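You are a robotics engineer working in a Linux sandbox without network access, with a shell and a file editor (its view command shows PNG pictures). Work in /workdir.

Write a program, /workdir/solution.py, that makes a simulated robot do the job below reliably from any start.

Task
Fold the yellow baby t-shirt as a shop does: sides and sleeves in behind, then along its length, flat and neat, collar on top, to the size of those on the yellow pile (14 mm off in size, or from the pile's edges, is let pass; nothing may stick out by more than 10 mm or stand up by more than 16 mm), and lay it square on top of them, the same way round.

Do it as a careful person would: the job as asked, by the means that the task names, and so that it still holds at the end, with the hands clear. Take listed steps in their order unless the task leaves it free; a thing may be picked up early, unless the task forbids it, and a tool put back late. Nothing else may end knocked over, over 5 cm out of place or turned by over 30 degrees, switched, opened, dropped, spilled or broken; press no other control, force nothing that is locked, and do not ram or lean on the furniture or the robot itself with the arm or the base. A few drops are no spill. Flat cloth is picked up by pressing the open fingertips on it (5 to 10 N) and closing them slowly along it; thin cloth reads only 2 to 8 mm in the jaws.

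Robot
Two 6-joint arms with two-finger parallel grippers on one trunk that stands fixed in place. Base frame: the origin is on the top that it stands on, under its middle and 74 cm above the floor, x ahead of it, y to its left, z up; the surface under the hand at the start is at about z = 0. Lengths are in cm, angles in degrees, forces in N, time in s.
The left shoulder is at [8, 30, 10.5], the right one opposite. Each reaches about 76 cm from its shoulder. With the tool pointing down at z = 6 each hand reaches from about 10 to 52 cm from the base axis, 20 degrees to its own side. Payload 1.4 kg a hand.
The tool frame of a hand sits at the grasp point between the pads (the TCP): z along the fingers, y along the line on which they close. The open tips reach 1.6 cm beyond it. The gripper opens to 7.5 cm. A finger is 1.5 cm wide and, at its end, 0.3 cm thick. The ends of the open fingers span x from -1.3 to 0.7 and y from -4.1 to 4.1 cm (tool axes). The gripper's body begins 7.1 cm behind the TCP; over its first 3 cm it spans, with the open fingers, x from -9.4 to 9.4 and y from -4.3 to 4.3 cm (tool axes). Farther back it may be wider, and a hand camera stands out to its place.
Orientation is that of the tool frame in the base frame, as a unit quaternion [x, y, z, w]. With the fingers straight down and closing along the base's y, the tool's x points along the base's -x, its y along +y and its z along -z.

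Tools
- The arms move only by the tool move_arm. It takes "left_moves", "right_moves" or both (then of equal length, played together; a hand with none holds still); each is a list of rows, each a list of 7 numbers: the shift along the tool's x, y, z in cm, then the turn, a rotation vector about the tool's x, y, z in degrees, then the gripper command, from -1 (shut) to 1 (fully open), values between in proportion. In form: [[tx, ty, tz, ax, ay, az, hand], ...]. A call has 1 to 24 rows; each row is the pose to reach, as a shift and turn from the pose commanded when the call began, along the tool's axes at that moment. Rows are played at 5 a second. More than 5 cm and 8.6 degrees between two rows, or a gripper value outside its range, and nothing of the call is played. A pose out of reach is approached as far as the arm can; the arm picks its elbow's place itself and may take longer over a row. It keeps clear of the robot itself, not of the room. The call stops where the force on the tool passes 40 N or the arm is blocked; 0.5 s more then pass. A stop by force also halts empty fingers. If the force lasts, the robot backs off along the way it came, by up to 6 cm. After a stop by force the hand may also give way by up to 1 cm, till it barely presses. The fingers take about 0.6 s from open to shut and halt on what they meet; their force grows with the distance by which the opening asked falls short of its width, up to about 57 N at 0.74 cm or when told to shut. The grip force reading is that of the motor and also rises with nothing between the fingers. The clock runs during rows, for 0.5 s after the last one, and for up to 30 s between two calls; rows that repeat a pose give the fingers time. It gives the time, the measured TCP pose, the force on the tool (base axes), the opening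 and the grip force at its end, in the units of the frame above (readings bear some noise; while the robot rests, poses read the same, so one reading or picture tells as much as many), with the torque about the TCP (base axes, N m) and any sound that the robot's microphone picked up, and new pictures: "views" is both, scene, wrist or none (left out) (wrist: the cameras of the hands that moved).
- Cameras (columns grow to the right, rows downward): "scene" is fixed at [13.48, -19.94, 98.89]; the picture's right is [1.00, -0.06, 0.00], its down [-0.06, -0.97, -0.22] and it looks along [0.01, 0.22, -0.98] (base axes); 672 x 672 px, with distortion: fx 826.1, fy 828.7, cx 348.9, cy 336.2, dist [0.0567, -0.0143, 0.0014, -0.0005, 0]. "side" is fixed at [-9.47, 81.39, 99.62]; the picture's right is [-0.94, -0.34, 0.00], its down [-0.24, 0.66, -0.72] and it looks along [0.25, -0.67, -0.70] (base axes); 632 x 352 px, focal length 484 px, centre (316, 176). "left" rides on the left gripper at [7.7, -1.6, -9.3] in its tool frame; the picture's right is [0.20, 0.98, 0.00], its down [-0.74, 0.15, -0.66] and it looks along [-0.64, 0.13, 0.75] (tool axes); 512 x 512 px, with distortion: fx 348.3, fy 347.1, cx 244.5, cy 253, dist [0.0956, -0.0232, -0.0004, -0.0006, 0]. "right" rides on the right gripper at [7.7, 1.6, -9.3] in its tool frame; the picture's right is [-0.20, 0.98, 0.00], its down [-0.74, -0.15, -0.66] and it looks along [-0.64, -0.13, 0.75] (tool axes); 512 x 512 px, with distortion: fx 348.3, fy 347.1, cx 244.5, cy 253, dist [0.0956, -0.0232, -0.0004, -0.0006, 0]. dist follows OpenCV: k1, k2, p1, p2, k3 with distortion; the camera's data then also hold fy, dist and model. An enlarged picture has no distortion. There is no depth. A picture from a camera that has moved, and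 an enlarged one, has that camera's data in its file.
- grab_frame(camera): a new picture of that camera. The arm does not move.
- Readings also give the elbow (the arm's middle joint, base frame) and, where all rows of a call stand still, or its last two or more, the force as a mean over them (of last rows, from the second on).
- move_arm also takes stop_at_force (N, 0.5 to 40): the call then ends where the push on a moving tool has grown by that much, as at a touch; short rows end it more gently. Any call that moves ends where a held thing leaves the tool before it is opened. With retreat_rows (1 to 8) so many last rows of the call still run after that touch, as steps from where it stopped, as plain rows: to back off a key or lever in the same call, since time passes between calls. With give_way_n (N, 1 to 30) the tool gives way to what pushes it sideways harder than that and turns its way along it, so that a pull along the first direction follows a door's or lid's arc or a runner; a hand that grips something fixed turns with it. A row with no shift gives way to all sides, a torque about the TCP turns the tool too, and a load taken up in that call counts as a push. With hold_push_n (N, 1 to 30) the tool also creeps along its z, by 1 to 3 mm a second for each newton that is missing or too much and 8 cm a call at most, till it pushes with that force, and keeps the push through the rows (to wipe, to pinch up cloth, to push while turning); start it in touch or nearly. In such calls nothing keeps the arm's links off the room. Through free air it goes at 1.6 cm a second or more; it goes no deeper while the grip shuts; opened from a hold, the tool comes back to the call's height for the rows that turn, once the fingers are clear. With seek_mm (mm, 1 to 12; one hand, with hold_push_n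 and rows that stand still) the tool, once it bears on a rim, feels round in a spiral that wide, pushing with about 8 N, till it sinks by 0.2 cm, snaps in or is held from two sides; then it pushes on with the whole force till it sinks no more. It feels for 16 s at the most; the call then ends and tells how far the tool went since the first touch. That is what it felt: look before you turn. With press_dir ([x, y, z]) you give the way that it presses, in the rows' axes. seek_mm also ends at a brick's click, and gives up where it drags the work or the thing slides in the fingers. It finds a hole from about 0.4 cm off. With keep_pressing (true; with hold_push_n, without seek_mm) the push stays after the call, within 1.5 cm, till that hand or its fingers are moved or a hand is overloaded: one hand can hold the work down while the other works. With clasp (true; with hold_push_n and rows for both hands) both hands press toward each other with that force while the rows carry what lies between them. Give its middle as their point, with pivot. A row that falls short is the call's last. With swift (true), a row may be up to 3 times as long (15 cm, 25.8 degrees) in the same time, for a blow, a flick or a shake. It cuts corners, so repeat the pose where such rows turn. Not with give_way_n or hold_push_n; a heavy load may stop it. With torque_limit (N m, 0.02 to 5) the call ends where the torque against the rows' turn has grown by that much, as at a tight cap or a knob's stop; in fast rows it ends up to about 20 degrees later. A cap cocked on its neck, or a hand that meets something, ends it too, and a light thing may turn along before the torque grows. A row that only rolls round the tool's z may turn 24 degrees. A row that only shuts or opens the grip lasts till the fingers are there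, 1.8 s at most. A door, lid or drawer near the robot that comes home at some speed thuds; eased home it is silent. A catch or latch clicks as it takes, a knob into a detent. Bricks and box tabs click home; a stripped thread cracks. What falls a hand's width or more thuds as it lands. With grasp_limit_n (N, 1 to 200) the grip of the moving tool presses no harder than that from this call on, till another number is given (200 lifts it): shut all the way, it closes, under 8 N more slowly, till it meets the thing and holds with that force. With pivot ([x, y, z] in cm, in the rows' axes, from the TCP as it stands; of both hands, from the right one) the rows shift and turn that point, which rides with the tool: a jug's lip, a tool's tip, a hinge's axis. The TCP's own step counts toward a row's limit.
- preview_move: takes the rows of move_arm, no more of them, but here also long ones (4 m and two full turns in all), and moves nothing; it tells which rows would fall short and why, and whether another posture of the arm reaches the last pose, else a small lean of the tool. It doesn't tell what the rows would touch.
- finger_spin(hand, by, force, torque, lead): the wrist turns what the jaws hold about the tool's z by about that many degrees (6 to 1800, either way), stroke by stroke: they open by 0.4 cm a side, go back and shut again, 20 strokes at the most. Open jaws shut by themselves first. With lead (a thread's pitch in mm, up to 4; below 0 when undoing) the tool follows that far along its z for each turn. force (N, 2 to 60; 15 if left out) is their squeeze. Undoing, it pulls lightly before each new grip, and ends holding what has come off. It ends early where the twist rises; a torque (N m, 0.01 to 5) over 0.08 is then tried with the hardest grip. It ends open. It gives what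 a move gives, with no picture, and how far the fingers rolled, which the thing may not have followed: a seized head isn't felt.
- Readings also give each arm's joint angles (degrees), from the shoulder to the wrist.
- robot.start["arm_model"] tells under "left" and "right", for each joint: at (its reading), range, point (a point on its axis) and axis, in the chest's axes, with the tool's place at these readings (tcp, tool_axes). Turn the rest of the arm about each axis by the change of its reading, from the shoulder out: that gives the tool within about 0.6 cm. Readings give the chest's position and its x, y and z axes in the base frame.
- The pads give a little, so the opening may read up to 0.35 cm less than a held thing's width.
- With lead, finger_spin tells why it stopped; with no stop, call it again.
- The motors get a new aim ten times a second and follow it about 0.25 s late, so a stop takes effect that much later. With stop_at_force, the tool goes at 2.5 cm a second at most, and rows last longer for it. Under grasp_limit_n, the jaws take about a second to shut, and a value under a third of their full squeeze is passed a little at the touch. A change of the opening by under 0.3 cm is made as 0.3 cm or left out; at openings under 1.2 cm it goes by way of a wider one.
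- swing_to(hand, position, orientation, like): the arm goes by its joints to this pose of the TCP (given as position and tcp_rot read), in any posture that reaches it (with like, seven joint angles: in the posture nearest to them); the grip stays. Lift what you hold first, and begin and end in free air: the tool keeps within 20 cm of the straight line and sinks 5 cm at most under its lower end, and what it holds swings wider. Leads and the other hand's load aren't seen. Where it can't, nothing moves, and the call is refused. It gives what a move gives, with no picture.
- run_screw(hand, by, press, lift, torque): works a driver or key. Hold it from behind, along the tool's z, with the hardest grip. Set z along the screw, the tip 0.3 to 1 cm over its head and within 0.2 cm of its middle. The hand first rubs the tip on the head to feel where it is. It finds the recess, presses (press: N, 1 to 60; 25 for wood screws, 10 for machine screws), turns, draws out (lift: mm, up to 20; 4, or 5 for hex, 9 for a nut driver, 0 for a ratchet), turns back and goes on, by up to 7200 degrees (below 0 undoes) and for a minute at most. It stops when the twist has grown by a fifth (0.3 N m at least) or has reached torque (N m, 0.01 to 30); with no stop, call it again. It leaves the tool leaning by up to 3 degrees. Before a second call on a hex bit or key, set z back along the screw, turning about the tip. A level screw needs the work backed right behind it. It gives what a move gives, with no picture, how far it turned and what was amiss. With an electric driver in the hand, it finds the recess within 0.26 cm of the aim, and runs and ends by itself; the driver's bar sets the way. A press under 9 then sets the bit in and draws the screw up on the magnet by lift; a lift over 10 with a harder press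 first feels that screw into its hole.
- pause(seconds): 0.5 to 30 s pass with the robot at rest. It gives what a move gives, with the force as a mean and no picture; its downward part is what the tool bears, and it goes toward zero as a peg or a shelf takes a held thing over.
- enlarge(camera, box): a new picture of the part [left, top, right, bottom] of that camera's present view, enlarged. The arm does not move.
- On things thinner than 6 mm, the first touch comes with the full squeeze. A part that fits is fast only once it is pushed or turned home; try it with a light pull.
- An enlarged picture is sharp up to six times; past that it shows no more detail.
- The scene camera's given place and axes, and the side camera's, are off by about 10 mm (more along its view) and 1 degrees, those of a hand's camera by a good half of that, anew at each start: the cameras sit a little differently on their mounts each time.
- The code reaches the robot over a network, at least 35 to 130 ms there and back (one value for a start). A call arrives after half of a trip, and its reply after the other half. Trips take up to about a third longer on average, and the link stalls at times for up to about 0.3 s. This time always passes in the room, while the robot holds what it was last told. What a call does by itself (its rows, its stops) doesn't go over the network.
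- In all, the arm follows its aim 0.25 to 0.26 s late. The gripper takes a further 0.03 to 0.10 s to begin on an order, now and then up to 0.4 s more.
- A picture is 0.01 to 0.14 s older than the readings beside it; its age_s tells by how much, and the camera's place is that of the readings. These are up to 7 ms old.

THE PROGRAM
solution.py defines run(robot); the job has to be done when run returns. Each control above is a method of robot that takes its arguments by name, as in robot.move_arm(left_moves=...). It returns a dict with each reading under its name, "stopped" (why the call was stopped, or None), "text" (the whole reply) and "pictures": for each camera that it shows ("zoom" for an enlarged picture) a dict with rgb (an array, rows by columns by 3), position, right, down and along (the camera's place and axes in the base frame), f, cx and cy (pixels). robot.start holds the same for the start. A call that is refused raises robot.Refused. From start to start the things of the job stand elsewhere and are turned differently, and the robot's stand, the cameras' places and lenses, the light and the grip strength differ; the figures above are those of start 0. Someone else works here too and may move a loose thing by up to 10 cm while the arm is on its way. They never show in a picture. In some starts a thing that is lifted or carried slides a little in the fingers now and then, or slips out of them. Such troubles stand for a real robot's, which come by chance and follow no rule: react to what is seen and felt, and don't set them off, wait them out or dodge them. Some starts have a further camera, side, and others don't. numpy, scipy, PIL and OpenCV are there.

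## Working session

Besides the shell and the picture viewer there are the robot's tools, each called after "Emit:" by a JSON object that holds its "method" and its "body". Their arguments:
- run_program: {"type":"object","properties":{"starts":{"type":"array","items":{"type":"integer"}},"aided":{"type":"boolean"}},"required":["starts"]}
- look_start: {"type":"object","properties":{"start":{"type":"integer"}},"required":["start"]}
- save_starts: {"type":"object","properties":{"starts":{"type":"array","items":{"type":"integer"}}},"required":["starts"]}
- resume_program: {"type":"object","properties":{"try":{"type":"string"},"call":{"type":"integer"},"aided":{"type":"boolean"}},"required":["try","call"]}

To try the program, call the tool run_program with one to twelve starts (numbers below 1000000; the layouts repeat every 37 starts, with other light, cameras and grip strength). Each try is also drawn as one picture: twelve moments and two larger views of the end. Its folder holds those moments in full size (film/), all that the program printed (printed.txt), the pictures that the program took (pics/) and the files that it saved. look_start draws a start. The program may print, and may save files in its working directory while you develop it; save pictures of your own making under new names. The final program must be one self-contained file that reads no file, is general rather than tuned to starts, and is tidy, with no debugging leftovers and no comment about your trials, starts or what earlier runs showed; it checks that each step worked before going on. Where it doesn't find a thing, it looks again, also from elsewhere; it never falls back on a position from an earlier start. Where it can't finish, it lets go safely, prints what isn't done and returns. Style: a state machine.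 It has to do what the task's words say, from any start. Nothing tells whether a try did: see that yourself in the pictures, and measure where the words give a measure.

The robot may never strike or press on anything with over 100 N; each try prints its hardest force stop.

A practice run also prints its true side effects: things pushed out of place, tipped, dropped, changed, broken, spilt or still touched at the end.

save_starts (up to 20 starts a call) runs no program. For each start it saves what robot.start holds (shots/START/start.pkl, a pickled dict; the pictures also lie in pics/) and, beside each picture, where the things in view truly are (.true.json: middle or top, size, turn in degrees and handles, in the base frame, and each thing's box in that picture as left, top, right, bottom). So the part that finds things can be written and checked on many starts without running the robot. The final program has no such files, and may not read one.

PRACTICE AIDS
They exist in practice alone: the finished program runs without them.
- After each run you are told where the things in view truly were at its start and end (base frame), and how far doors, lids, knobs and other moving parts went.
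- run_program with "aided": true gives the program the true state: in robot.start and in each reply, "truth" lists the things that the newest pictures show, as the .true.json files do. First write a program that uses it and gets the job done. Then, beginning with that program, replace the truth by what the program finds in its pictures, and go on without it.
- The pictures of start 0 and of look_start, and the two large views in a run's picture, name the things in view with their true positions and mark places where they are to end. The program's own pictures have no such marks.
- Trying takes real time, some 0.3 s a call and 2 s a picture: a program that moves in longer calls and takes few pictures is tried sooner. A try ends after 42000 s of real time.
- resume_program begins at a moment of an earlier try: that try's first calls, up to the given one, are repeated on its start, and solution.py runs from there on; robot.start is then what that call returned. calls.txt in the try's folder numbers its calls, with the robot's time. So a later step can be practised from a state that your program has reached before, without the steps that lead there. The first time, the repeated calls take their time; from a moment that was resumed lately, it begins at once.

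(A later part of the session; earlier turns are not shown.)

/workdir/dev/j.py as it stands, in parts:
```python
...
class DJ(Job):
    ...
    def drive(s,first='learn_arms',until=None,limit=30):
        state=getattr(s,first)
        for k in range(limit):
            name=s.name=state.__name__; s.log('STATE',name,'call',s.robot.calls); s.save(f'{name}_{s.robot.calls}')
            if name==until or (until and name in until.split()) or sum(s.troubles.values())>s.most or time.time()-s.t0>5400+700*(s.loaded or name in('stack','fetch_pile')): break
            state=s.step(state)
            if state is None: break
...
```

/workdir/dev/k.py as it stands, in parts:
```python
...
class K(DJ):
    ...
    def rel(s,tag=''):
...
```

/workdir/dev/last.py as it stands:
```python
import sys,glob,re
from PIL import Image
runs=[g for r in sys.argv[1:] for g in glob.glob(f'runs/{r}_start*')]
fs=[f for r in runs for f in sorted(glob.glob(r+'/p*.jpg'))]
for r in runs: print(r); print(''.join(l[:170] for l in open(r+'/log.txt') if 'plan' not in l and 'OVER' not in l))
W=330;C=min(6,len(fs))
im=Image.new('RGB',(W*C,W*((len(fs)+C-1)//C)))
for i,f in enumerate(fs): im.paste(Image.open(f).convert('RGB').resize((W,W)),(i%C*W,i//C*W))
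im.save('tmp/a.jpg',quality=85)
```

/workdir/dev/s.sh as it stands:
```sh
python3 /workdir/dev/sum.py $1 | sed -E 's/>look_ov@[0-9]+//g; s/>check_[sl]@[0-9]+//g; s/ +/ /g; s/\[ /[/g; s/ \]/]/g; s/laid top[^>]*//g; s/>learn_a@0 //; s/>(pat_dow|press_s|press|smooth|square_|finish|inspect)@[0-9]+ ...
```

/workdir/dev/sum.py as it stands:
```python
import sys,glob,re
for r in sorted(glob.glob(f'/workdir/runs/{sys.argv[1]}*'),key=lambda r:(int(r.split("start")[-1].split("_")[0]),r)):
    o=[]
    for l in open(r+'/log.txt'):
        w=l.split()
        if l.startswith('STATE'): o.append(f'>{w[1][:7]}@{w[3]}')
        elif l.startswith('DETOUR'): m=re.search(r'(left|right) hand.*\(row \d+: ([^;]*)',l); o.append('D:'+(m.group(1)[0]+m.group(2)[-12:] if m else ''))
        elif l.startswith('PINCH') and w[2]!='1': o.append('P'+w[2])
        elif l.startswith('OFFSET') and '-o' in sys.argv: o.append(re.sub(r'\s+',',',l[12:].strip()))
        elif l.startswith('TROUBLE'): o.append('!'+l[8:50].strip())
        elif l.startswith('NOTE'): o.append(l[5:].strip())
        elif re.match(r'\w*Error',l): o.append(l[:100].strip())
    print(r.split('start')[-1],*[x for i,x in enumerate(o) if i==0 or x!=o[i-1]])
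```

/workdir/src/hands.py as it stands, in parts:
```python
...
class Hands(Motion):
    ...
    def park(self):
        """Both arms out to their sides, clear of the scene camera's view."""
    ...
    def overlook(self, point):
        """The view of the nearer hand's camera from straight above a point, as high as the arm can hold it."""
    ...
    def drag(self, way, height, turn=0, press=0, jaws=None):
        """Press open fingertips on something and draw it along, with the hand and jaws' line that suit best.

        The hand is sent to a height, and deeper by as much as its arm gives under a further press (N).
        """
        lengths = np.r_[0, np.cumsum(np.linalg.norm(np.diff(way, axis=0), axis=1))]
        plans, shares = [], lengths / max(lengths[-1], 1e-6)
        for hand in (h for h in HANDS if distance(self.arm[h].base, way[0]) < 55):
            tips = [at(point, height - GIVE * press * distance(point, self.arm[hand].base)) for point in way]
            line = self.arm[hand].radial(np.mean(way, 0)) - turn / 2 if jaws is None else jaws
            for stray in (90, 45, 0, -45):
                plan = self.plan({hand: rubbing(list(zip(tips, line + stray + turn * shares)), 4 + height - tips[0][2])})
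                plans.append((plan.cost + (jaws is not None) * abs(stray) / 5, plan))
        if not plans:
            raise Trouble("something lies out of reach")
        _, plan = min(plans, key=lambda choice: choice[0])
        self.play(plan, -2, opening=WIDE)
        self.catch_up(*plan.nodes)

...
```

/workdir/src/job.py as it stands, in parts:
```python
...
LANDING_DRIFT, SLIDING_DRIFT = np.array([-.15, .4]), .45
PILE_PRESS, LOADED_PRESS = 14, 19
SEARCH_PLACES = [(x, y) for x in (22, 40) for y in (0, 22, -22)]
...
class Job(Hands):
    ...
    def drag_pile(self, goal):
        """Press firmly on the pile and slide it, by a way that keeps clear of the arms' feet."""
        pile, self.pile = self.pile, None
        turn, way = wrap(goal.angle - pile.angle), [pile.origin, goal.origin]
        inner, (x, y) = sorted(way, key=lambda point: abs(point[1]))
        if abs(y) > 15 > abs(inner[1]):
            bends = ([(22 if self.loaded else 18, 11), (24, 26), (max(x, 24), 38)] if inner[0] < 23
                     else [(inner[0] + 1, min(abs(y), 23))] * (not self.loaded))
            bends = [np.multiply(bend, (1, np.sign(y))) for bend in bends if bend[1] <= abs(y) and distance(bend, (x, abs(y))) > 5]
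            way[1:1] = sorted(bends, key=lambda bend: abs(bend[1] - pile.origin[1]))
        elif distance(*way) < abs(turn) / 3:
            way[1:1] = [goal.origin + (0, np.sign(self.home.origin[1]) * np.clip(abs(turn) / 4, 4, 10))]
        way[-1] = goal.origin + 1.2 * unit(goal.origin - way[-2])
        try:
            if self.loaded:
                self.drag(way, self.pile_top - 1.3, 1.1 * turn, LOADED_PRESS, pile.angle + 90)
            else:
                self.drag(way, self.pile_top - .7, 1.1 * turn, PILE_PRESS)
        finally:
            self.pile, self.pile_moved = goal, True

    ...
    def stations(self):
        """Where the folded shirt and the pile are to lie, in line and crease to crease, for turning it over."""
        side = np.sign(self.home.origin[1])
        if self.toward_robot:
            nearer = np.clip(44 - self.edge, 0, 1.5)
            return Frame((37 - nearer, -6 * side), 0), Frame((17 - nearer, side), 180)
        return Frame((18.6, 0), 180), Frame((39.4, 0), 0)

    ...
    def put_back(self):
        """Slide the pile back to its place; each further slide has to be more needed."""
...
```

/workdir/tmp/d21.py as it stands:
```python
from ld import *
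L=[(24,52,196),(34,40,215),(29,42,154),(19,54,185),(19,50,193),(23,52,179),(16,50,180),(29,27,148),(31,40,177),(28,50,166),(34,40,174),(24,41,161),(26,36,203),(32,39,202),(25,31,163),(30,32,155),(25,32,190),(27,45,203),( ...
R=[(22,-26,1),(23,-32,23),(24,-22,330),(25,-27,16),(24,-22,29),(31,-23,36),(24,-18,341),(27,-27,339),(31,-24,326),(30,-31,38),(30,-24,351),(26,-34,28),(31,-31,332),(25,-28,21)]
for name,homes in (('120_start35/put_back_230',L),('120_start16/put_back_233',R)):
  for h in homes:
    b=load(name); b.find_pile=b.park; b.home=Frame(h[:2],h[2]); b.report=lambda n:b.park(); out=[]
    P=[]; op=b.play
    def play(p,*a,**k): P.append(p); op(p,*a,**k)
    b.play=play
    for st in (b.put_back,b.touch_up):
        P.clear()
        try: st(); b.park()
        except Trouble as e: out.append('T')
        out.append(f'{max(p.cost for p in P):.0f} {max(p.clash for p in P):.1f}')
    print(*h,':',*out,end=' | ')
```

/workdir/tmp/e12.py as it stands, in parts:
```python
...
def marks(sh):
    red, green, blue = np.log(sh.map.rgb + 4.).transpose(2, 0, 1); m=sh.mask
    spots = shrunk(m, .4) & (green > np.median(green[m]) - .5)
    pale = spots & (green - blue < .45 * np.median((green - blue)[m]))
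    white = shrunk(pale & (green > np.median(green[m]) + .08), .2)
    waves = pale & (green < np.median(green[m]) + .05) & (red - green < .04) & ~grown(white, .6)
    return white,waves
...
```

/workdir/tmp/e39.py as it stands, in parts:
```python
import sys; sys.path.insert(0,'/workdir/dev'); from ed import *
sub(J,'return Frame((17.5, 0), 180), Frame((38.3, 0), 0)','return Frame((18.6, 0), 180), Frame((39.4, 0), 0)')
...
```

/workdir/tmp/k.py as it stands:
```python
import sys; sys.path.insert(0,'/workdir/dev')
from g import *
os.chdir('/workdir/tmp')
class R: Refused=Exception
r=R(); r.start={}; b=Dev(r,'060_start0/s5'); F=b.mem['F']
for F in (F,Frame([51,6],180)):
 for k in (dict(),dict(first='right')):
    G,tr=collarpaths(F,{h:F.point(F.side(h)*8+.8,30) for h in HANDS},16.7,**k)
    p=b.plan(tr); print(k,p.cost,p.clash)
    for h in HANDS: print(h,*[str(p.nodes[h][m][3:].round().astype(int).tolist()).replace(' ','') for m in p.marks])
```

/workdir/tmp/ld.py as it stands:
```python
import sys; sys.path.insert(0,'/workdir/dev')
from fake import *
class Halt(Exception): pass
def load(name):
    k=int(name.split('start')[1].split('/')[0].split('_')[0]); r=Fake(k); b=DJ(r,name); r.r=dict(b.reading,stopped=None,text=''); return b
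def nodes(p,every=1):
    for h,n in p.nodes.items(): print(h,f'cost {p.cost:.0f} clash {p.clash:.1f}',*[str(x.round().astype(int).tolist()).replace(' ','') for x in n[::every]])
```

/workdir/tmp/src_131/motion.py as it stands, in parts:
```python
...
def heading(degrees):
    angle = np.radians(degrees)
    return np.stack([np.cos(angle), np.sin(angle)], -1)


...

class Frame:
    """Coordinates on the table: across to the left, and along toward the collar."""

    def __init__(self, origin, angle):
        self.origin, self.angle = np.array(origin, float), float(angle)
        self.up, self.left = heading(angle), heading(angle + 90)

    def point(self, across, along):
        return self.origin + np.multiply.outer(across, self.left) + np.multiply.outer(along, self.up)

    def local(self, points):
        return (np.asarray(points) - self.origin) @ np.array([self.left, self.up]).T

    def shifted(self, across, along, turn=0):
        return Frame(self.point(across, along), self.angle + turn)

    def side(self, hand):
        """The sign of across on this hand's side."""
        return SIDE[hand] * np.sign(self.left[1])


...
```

View /workdir/tmp/a.jpg

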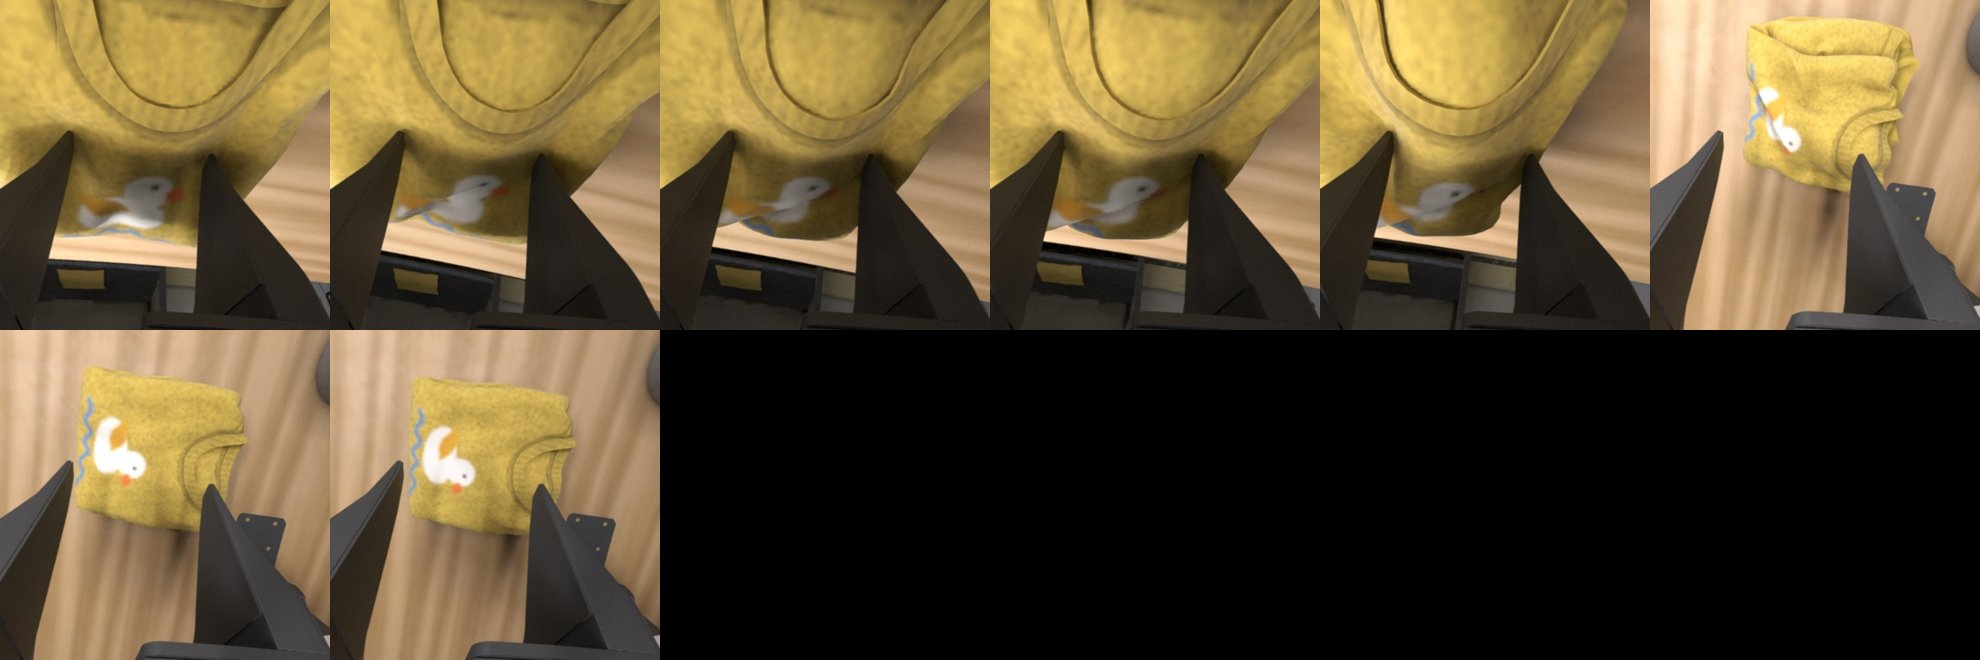

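```bash
cd /workdir; cat > tmp/e40.py <<'E'
import sys; sys.path.insert(0,'/workdir/dev'); from ed import *
sub(H,'''        lengths = np.r_[0, np.cumsum(np.linalg.norm(np.diff(way, axis=0), axis=1))]
        plans, shares = [], lengths / max(lengths[-1], 1e-6)
''','''        plans, shares = [], shares_along(way)
''')
sub(M,'''

class Frame:''','''

def shares_along(way):
    lengths = np.r_[0, np.cumsum(np.linalg.norm(np.diff(way, axis=0), axis=1))]
    return lengths / max(lengths[-1], 1e-6)


class Frame:''')
sub(J,'''                self.drag(way, self.pile_top - 1.3, 1.1 * turn, LOADED_PRESS, pile.angle + 90)
''','''                way = way - BELOW_SLEEVES * heading(pile.angle + turn * shares_along(way))
                self.drag(way, self.pile_top - 1.3, 1.1 * turn, PILE_PRESS, pile.angle + 90)
''')
sub(J,'PILE_PRESS, LOADED_PRESS = 14, 19','PILE_PRESS, BELOW_SLEEVES = 14, 4.7')
sub(J,'''        """Press firmly on the pile and slide it, by a way that keeps clear of the arms' feet."""
''','''        """Press firmly on the pile and slide it, by a way that keeps clear of the arms' feet.

        A shirt on top is pressed near its crease, where its layers cannot slip over each other.
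        """
''')
E
python3 tmp/e40.py; cat tmp/d22.py; cd tmp/dry; export PYTHONPATH=$PYTHONPATH:/workdir/tmp; (python3 ../d22.py 0 > o0.txt 2>&1 &  python3 ../d22.py 1 > o1.txt 2>&1; wait); cat o0.txt o1.txt
```

```text
from ld import *
exec(open('/workdir/tmp/d21.py').read().split('for name')[0])
for name,homes in (('120_start35/put_back_230',L),('120_start16/put_back_233',R))[int(sys.argv[1]):][:1]:
  for h in homes[3:7]:
    b=load(name); b.find_pile=b.park; b.home=Frame(h[:2],h[2]); b.report=lambda n:b.park(); out=[]
    P=[]; op=b.play
    def play(p,*a,**k): P.append(p); op(p,*a,**k)
    b.play=play; b.pinch=lambda g:None; b.beside_pile=lambda:b.park()
    for st in (b.put_back,b.pat_down,lambda:b.overlook(b.pile.origin),b.take_off):
        P.clear()
        try: st(); b.park()
        except Trouble as e: out.append('' if 'still' in str(e) else 'T')
        out.append(f'{max(p.cost for p in P):.0f}')
    print(*h,':',*out,end=' | ')
19 54 185 : 2 1 2  7 | 19 50 193 : 2 1 1  6 | 23 52 179 : 2 1 2  6 | 16 50 180 : 2 2 2  9 | 25 -27 16 : 5 1 1  2 | 24 -22 29 : 6 1 1  1 | 31 -23 36 : 2 1 1  1 | 24 -18 341 : 3 2 1  3 | 
```

```bash
cd /workdir; cat > tmp/d27.py <<'E'
from ld import *
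exec(open('/workdir/tmp/d21.py').read().split('for name')[0])
R=[(22,-26,1),(23,-32,23),(24,-22,330),(25,-27,16),(24,-22,29),(24,-18,341),(27,-27,339),(26,-34,28),(31,-31,332),(20,-30,0),(30,-31,38)]
L=[(24,52,196),(34,40,215),(29,42,154),(19,54,185),(16,50,180),(29,27,148),(34,40,174),(25,26,165),(23,45,149)]
for name,homes in (('131_start75/put_back_206',L),('120_start16/put_back_233',R))[int(sys.argv[1]):][:1]:
  for h in homes:
    b=load(name); b.find_pile=b.park; b.home=Frame(h[:2],h[2]); b.pile=b.stations()[1]
    P=[]; op=b.play
    def play(p,*a,**k): P.append(p); op(p,*a,**k)
    b.play=play
    try: b.put_back(); b.park()
    except Trouble as e: print('T',e)
    p=max(P,key=lambda p:len(p.marks)); (hand,n),=p.nodes.items(); n=n[p.marks[2]:p.marks[-2]+1]
    print(*h,':',hand,f'{max(p.cost for p in P):.0f} {max(p.clash for p in P):.1f}',n[0].round(),n[-1].round(),abs(n[:,4:]).max())
E
cd tmp/dry; export PYTHONPATH=$PYTHONPATH:/workdir/tmp; (python3 ../d27.py 0 > o0.txt 2>&1 &  python3 ../d27.py 1 > o1.txt 2>&1; wait); cat o0.txt o1.txt; cd /workdir;  cat > solution.py <<'E'
import sys; sys.path.insert(0,'/workdir/dev')
from k import *
def run(robot):
    b=K(robot,'131_start75/put_back_206'); b.n=0; b.drive('put_back',limit=1); b.park(); b.overlook(b.pile.origin); b.rel('after')
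E
ls runs/131_start76/put_back*
```

```text
24 52 196 : left 1 -1.7 [22.  1.  4.  0.  0.  0.] [29. 54.  4. 18.  0.  0.] 0.0
34 40 215 : left 1 -1.7 [22.  1.  4.  0.  0.  0.] [39. 44.  4. 38.  0.  0.] 0.0
29 42 154 : left 1 -1.6 [22.  1.  4.  0.  0.  0.] [ 34.  41.   4. -29.   0.   0.] 0.0
19 54 185 : left 2 -1.6 [22.  1.  4.  0.  0.  0.] [23. 56.  4.  6.  0.  0.] 0.0
16 50 180 : left 2 -1.5 [22.  1.  4.  0.  0.  0.] [20. 51.  5.  0.  0.  0.] 0.0
29 27 148 : left 1 -1.6 [22.  1.  4.  0.  0.  0.] [ 34.  25.   4. -35.   0.   0.] 0.0
34 40 174 : left 1 -1.7 [22.  1.  4.  0.  0.  0.] [39. 40.  4. -7.  0.  0.] 0.0
25 26 165 : left 1 -1.7 [22.  1.  4.  0.  0.  0.] [ 30.  26.   5. -16.   0.   0.] 0.0
23 45 149 : left 2 -1.7 [22.  1.  4.  0.  0.  0.] [ 27.  44.   5. -34.   0.   0.] 0.0
22 -26 1 : right 9 -0.5 [35.  0.  3.  0.  0.  0.] [ 17. -27.   6.   1.  -8.   0.] 8.0
23 -32 23 : right 8 -1.3 [35.  0.  3.  0.  0.  0.] [ 18. -35.   6.  25.   0.   0.] 0.0
24 -22 330 : right 6 -1.2 [35.  0.  3.  0.  0.  0.] [ 19. -21.   5. -33.   0.   0.] 0.0
25 -27 16 : right 8 -1.2 [35.  0.  3.  0.  0.  0.] [ 20. -29.   6.  18.  -8.   0.] 8.0
24 -22 29 : right 9 -1.6 [35.  0.  3.  0.  0.  0.] [ 19. -25.   6.  32.  -8.  -8.] 8.0
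24 -18 341 : right 5 -1.4 [35.  0.  3.  0.  0.  0.] [ 19. -17.   5. -21.   0.   0.] 0.0
27 -27 339 : right 5 -1.6 [35.  0.  3.  0.  0.  0.] [ 22. -26.   5. -23.   0.   0.] 0.0
26 -34 28 : right 5 -1.6 [35.  0.  3.  0.  0.  0.] [ 21. -37.   5.  31.   0.   0.] 0.0
31 -31 332 : right 5 -1.6 [35.  0.  3.  0.  0.  0.] [ 27. -30.   5. -31.   0.   0.] 0.0
T no clear path for the arms
20 -30 0 : right 45 1.2 [35.  0.  3.  0.  0.  0.] [ 15. -31.   6.   0. -16.   0.] 16.0
30 -31 38 : right 5 -1.6 [35.  0.  3.  0.  0.  0.] [ 26. -35.   5.  42.   0.   0.] 0.0
runs/131_start76/put_back_210.pkl
runs/131_start76/put_back_217.pkl
```

Emit:
{"method": "resume_program", "body": {"try": "131_start75", "call": 206, "aided": true}}

```text
start 75: the program ran to its end; ended at 553 s after 10 calls; force stops 0; side effects: none; picture: runs/139_start75/film.png
truly, at the start (base frame, cm): yellow baby t-shirt middle [22.8, 23.2, 1.7], its own corners (two of the hem, then the upper outer ends) [[19.9, 20.0, 0.2], [23.9, 21.1, 0.2], [19.3, 32.7, 0.2], [30.1, 21.1, 1.2]], the middle of its top edge [21.3, 14.6, 0.3], 35% lying open; aloe sample pack middle [34.5, -34.5, 1.2], turned 94.0 degrees; rose sample pack middle [25.0, -34.5, 1.2], turned 85.0 degrees; teal sample box inner wall middle [25.0, -48.2, 0.2], turned to -0.0 degrees (shut 90.0, open 0.0); camomile sample pack middle [15.5, -34.5, 1.2], turned 92.0 degrees; teal sample box wall top middle [25.0, -50.9, 0.2], turned to -0.0 degrees (shut 90.0, open 0.0); folded baby t-shirt middle [23.5, 52.0, 5.0], turned 106.0 degrees; folded baby t-shirt middle [23.1, 52.1, 3.0], turned 107.0 degrees; folded baby t-shirt middle [22.7, 51.4, 1.0], turned 105.0 degrees; teal sample box front wall middle [25.0, -53.7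, 0.2], turned to -0.0 degrees (shut 90.0, open 0.0)
truly, at the end (base frame, cm): yellow baby t-shirt middle [24.0, 52.3, 7.3], its own corners (two of the hem, then the upper outer ends) [[20.8, 46.2, 6.6], [18.2, 51.7, 7.2], [21.5, 47.9, 7.1], [18.2, 53.7, 7.8]], the middle of its top edge [15.7, 49.3, 6.5], 27% lying open; teal sample box right front ear middle [12.4, -53.6, 0.2], turned to -0.0 degrees (shut 90.0, open 0.0); folded baby t-shirt middle [22.6, 52.8, 5.0], turned 116.0 degrees; folded baby t-shirt middle [22.2, 53.2, 3.0], turned 117.0 degrees; teal sample box wall top middle [25.0, -50.9, 0.2], turned to -0.0 degrees (shut 90.0, open 0.0); teal sample box inner wall middle [25.0, -48.2, 0.2], turned to -0.0 degrees (shut 90.0, open 0.0); teal sample box front wall middle [25.0, -53.7, 0.2], turned to -0.0 degrees (shut 90.0, open 0.0); folded baby t-shirt middle [21.9, 52.2, 1.0], turned 114.0 degrees; camomile sample pack middle [15.5, -34.5, 1.2], turned 92.0 degrees; teal sample box right side middle [12.4, -64.8, 0.2], turned to 0.0 degrees (shut 90.0, open 0.0); rose sample pack middle [25.0, -34.5, 1.2], turned 85.0 degrees; teal sample box middle [25.0, -64.8, 0.2], turned -180.0 degrees; teal sample box left front ear middle [37.6, -53.6, 0.2], turned to -0.0 degrees (shut 90.0, open 0.0); aloe sample pack middle [34.5, -34.5, 1.2], turned 94.0 degrees; teal sample box right back ear middle [12.4, -75.9, 0.2], turned to 0.0 degrees (shut 90.0, open 0.0); teal sample box left side middle [37.6, -64.8, 0.2], turned to 0.0 degrees (shut 90.0, open 0.0)
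truly, parts that move: teal sample box inner wall turns from 90 (shut) to 0 (open) degrees: -0 at the start, -0 to -0 on the way, -0 at the end; teal sample box wall top turns from 90 (shut) to 0 (open) degrees: -0 at the start, -0 to -0 on the way, -0 at the end; teal sample box front wall turns from 90 (shut) to 0 (open) degrees: -0 at the start, -0 to -0 on the way, -0 at the end; teal sample box right front ear turns from 90 (shut) to 0 (open) degrees: -0 at the start, -0 to -0 on the way, -0 at the end; teal sample box left front ear turns from 90 (shut) to 0 (open) degrees: -0 at the start, -0 to -0 on the way, -0 at the end; teal sample box right side turns from 90 (shut) to 0 (open) degrees: 0 at the start, 0 to 0 on the way, 0 at the end; teal sample box right back ear turns from 90 (shut) to 0 (open) degrees: 0 at the start, 0 to 0 on the way, 0 at the end; teal sample box left side turns from 90 (shut) to 0 (open) degrees: 0 at the start, 0 to 0 on the way, 0 at the end
```

```bash
cd /workdir; python3 dev/last.py 139; for k in 15 48 7 94; do bash dev/s.sh 131_start$k; done
```

```text
runs/139_start75
STATE put_back call 206
PILE [16.1 -1.1] 177
  #210 t=542 w=159 |l [26.8 52.4  6.8] d=[-0.9 -2.6  2.8] [20.  0.  0.] o=7.45 f=13.1
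  #211 t=544 w=174 |l [27.  55.   6.9] d=[-1.6 -2.7  2.8] [19.  0.  0.] o=7.45 f=14.4
  #212 t=545 w=192 |l [27.  54.8  6.7] d=[ 0.  -0.2  2.7] [20.  0.  0.] o=7.47 f=15.0
  #213 t=547 w=211 |l [27.  55.1 12.8] d=[ 0.   0.1 -0.3] [20.  0.  8.] o=7.5 f=1.6
  #214 t=549 w=213 |l [15.  50.3 14. ] d=[ 0.   0.3 -0. ] [66.  1. 10.] o=7.5 f=1.9
  #215 t=553 w=217 |l [21.5 52.1 19.6] d=[ 0.   0.1 -0.1] [178.  28.   4.] o=7.5 f=1.1
REL after pile [22.6, 52.8] 206 | mid 1.1,-1.0 n 0.1,7.7 c -6.0,-8.3 7.9,-7.9 -6.4,6.7 8.0,6.5 z 9.3 | low -0.5,0.2 0.2,0.9

15 >survey@53 >spread@57 >spread@64 rect 0.75 [3.7 0.6] >spread@75 rect 0.97 [1.7 0.5] >turn_ov@86 flat [1. 0.9 0.4 1.] [18.5 15.2] 825 cr 5 >draw_sl@97 flat [1. 1. 1. 1.] [19.8 20.9] 884 cr 14 >fold_si@102 l [5.5 6.4 7.1 8.1 8.2] >fold_si@111 l [5.3 6.3 7. 7.9 7.9] r [5.4 6.2 6.8 7.8 7.9]  >fold_le@124 P2  K [16. 18.] -2 >turn_pa@141 K [16. 18.4] -2 cr 19 !the folded shirt is rumpled >start_o@144 >survey@144 >spread@147 >spread@158 >spread@164 rect 0.72 [3.5 0.2] >spread@175 rect 0.82 [1.6 1.9] >spread@186 rect 0.65 [-2.8 0.9] >spread@197 rect 0.75 [0.7 2.5] >spread@208 
48 >survey@53 >spread@57 >spread@64 rect 0.99 [0.5 0.7] >turn_ov@75 flat [1. 1. 1. 1.] [18.7 17.5] 869 cr 8 >draw_sl@86 flat [1. 1. 1. 1.] [20.5 20.6] 897 cr 4 >fold_si@91 l [5.1 5.9 6.8 7.3 7.2] >fold_si@100 l [5. 6.1 7.1 7.7 7.8] r [5.4 6.1 6.9 7.8 7.9]  >fold_le@113 P2  K [16.3 18.2] -1 >turn_pa@130 K [16.3 18.6] -2 cr 20 !the folded shirt is rumpled >start_o@133 >survey@133 >spread@136 >spread@148 >spread@159 >spread@171 >spread@182 >spread@194 
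7 >survey@53 >spread@60 >spread@67 rect 1.0 [0.7 0.6] >turn_ov@78 flat [1. 1. 1. 1.] [19.7 18.7] 894 cr 8 >draw_sl@89 flat [1. 1. 1. 1.] [21. 20.8] 920 cr 4 >fold_si@94 r [5.4 6. 6.6 6.9 7.1] >fold_si@103 r [5.9 6.6 7. 7.4 7.4] l [7.1 6.4 6.9 7.6 7.7]  >fold_le@116 P2  K [15.2 17.8] -1 >turn_pa@133 K [15.7 18.2] -1 cr 0 >turn_pa@140 K [15.7 18.6] 0 cr 1 >fetch_p@142 >fetch_p@151 >stack@153 K [15.6 18.7] 0 V [0.1 0.6] 3.3 P3    square top 10.0 mid [0.8 -0.6] neck [-0.9 7.8] c [-6.0,-7.6] [-6.9,6.0] [7.8,6.3] [8.0,-7.8] Q [0.3 0.7] [-0. -0.5] None !the shirt does not lie square on the pile >start_o@192 >take_of@192 >put_bac@201 >put_bac@208 >survey@212 >spread@217 
71 >survey@53 >survey@59 >spread@63 >spread@69 rect 1.0 [0.8 0.6] >turn_ov@80 flat [1. 1. 0.6 1.] [19.2 16.4] 847 cr 9 >draw_sl@92 flat [1. 1. 1. 1.] [20.9 20.2] 899 cr 5 >fold_si@97 r [6.4 6.6 7.1 8.4 8.6] >fold_si@106 r [5.8 6.2 6.9 8. 8.2] l [10.2 11.5 6.5 7.3 7.8] >tuck_he@115 r [6.2 6.3 6.9 8. 8.2] l [6. 6.5 6.9 7.3 7.6]  >fold_le@128 P2  K [16. 17.8] 6 >turn_pa@145 K [16. 18.4] 6 cr 0 >turn_pa@152 K [15.9 18.8] 96 cr 1 >turn_pa@158 K [16.2 18.5] 182 cr 1 >fetch_p@160 >fetch_p@166 >stack@168 K [16.2 18.4] 182 V [0.5 -0.1] 1.3 P2    square top 9.1 mid [1.3 -0.2] neck [0.9 9.] c [-5.2,-7.6] [-5.0,8.2] [8.6,6.4] [8.1,-7.9] Q [0.9 0.2] [0.8 0.2] [0.5 -4.2] cr 0.4 >put_bac@204 >put_bac@210   I [16.5 17.5] cr 1.0  end top 9.1 mid [0.7 -0.6] neck [-0.2 8.3] c [7.8,-7.9] [-5.5,-8.4] [-6.6,7.3] [7.2,7.0] P [0.5 0.5] -2 [-0.2,0.3] [0.4,1.1]
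75 >survey@53 >spread@61 >spread@68 rect 1.0 [0.8 0.6] >turn_ov@81 flat [1. 1. 1. 1.] [19.7 17.2] 895 cr 15 >draw_sl@92 flat [1. 1. 1. 1.] [20.7 19.6] 898 cr 10 >fold_si@97 r [4.1 5.5 6.5 7.6 7.7] >fold_si@106 r [5.5 6.4 7. 7.5 7.6] l [8.4 5.9 6.8 7.7 7.8] >tuck_he@115 r [5.6 6.4 7. 7.6 7.7] l [5.7 6.5 6.9 7.4 7.6]  >fold_le@128 P2  K [15.6 18.4] -3 >turn_pa@150 K [15.6 18.5] -3 cr 5 >turn_pa@156 K [15.6 18.6] -1 cr 4 >fetch_p@158 >fetch_p@167 >stack@169 K [15.6 18.5] -1 V [-0.3 0.5] 1.6 P2    square top 9.3 mid [1.4 -0.9] neck [0.5 8.1] c [-5.9,-8.0] [-5.9,7.1] [8.6,6.5] [8.0,-8.1] Q [0.4 0.] [0.3 -0.6] [0.3 -4.7] cr 0.0 >put_bac@206 >put_bac@213 >put_bac@223 >put_bac@237 !the pile is not found >put_bac@255 !the pile is not found >put_bac@272 !the pile is not found >put_bac@289 !the pile is not found >give_up@306
76 >survey@53 >survey@60 >spread@64 >spread@70 rect 0.97 [0.5 0.5] >turn_ov@81 flat [1. 1. 1. 1.] [19.2 16.4] 890 cr 1 >draw_sl@92 flat [1. 1. 1. 1.] [19.9 17.5] 874 cr 3 >draw_sl@97 flat [1. 1. 1. 1.] [20.7 18.3] 884 cr 2 >fold_si@102 r [4.9 6. 6.9 7.9 8.1] >fold_si@111 r [5.5 6.4 6.9 7.6 7.7] l [8.8 7.1 6.7 7.8 8.] >tuck_he@120 r [5.8 6.3 6.8 7.8 8.] l [5.6 6.5 7.1 7.4 7.5]  >fold_le@133 P2  K [15.9 17.6] 5 >turn_pa@150 K [15.9 18.1] 5 cr 2 >turn_pa@157 K [16. 18.2] 94 cr 1 >turn_pa@164 K [15.8 18.4] 182 cr 1 >fetch_p@166 >fetch_p@172 >stack@174 K [15.8 18.5] 182 V [0.1 0.] 4.7 P2    square top 9.0 mid [1.1 -0.2] neck [-0.7 8.4] c [-5.6,-8.0] [-6.9,7.3] [8.5,6.8] [7.5,-8.0] Q [0.9 0.2] [0.5 -0.3] [-0.8 -4.7] cr 0.8 >put_bac@210 >put_bac@217   I [16.4 17.4] cr 0.3  end top 9.0 mid [-0.6 -0.7] neck [-3.4 7.6] c [6.5,-7.9] [-6.8,-8.3] [-9.2,6.6] [7.0,6.7] P [-1.3 0.2] -2 [-0.3,0.3] [0.4,1.1]
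94 >survey@53 >survey@62 >spread@66 >spread@72 >spread@78 rect 0.97 [0.4 1.8] >turn_ov@89 flat [1. 1. 1. 1.] [18.6 15.3] 847 cr 18 >draw_sl@101 flat [0.9 1. 1. 1.] [20.1 15.7] 830 cr 16 >draw_sl@106 flat [0.9 1. 1. 1.] [20.3 16.] 840 cr 16 >draw_ou@111 >turn_ov@115 flat [1. 0.8 1. 1.] [16.8 14.5] 831 cr 16 >draw_sl@126 flat [1. 1. 1. 1.] [17.9 16.9] 840 cr 17 >draw_sl@131 flat [1. 1. 0.4 0.4] [17.9 19.2] 821 cr 14 >draw_ou@136 >turn_ov@140 flat [1. 1. 1. 1.] [17.5 16.1] 858 cr 8 >draw_sl@151 flat [1. 1. 1. 1.] [18. 15.9] 837 cr 5 >draw_sl@156 flat [1. 1. 1. 1.] [18.2 16.2] 840 cr 6 rect 0.66 [2.9 0.3] >spread@161 rect 0.63 [0.1 3.3] >spread@172 rect 1.0 [-0.1 0.8] >turn_ov@183 flat [1. 1. 1. 1.] [19.6 16.6] 866 cr 6 >draw_sl@194 flat [1. 1. 1. 1.] [20.7 17.7] 873 cr 1 >draw_sl@199 flat [1. 1. 1. 1.] [20.9 19.6] 873 cr 1 >fold_si@204 r [8.9 9. 6.4 7.5 7.8] >tuck_he@213 r [6.7 7.1 7.3 7.7 7.7] >fold_si@222 r [6.4 6.9 7.2 7.8 7.8] l [7.9 7.5 7.5 7.7 7.7]  >fold_le@235 P2  K [15.7 17.5] -6 >turn_pa@252 K [16. 18.3] -3 cr 7 >turn_pa@259 K [15.9 18.6] -96 cr 3 >turn_pa@265 K [16.1 18.7] -180 cr 2 >fetch_p@267 >fetch_p@273 >stack@275 K [16.1 18.6] -180 V [1.1 0.5] -0.6 P2  
```

View /workdir/tmp/a.jpg

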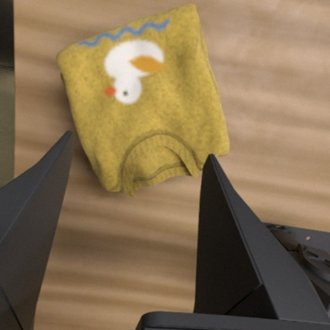

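```bash
cd /workdir; ls; wc -l src/*; cat src/head.txt; cat dev/build.py; ls runs | tail -20; nproc
```

```text
dev
log.txt
pics
runs
shots
solution.py
src
start0
tmp
      0 src/__pycache__
    328 src/hands.py
      6 src/head.txt
    662 src/job.py
    484 src/motion.py
    503 src/vision.py
   1983 total
"""Fold the yellow baby t-shirt as a shop does and lay it square on the yellow pile.

The job is a state machine (class Job): learn the arms' errors, spread the shirt by its cuffs, turn it onto its face,
fold the sides in and the hem up, slide the pile next to it, turn it over onto the pile, smooth it, and push the pile
back to its place. Every step is checked in a picture before the next. Lengths are in cm, angles in degrees.
"""
"""src/*.py -> one file without the logging"""
import ast,re,sys
out=''
for n in('motion','vision','hands','job'):
    s=open(f'/workdir/src/{n}.py').read()
    s=re.sub(r'^from (motion|vision|hands) import \*\n','\n',s)
    out+=''.join(l for l in s.splitlines(True) if 'self.log(' not in l and not l.rstrip().endswith('# dev'))
head=open('/workdir/src/head.txt').read()
out=head+out; ast.parse(out)
open(sys.argv[1] if len(sys.argv)>1 else '/workdir/solution.py','w').write(out); print(len(out.splitlines()),'lines')
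130_start27
130_start30
130_start34
131_start15
131_start18
131_start19
131_start41
131_start43
131_start48
131_start68
131_start7
131_start71
131_start75
131_start76
131_start94
135_start75
136_start75
137_start75
138_start75
139_start75
2wc: src/__pycache__: Is a directory
```

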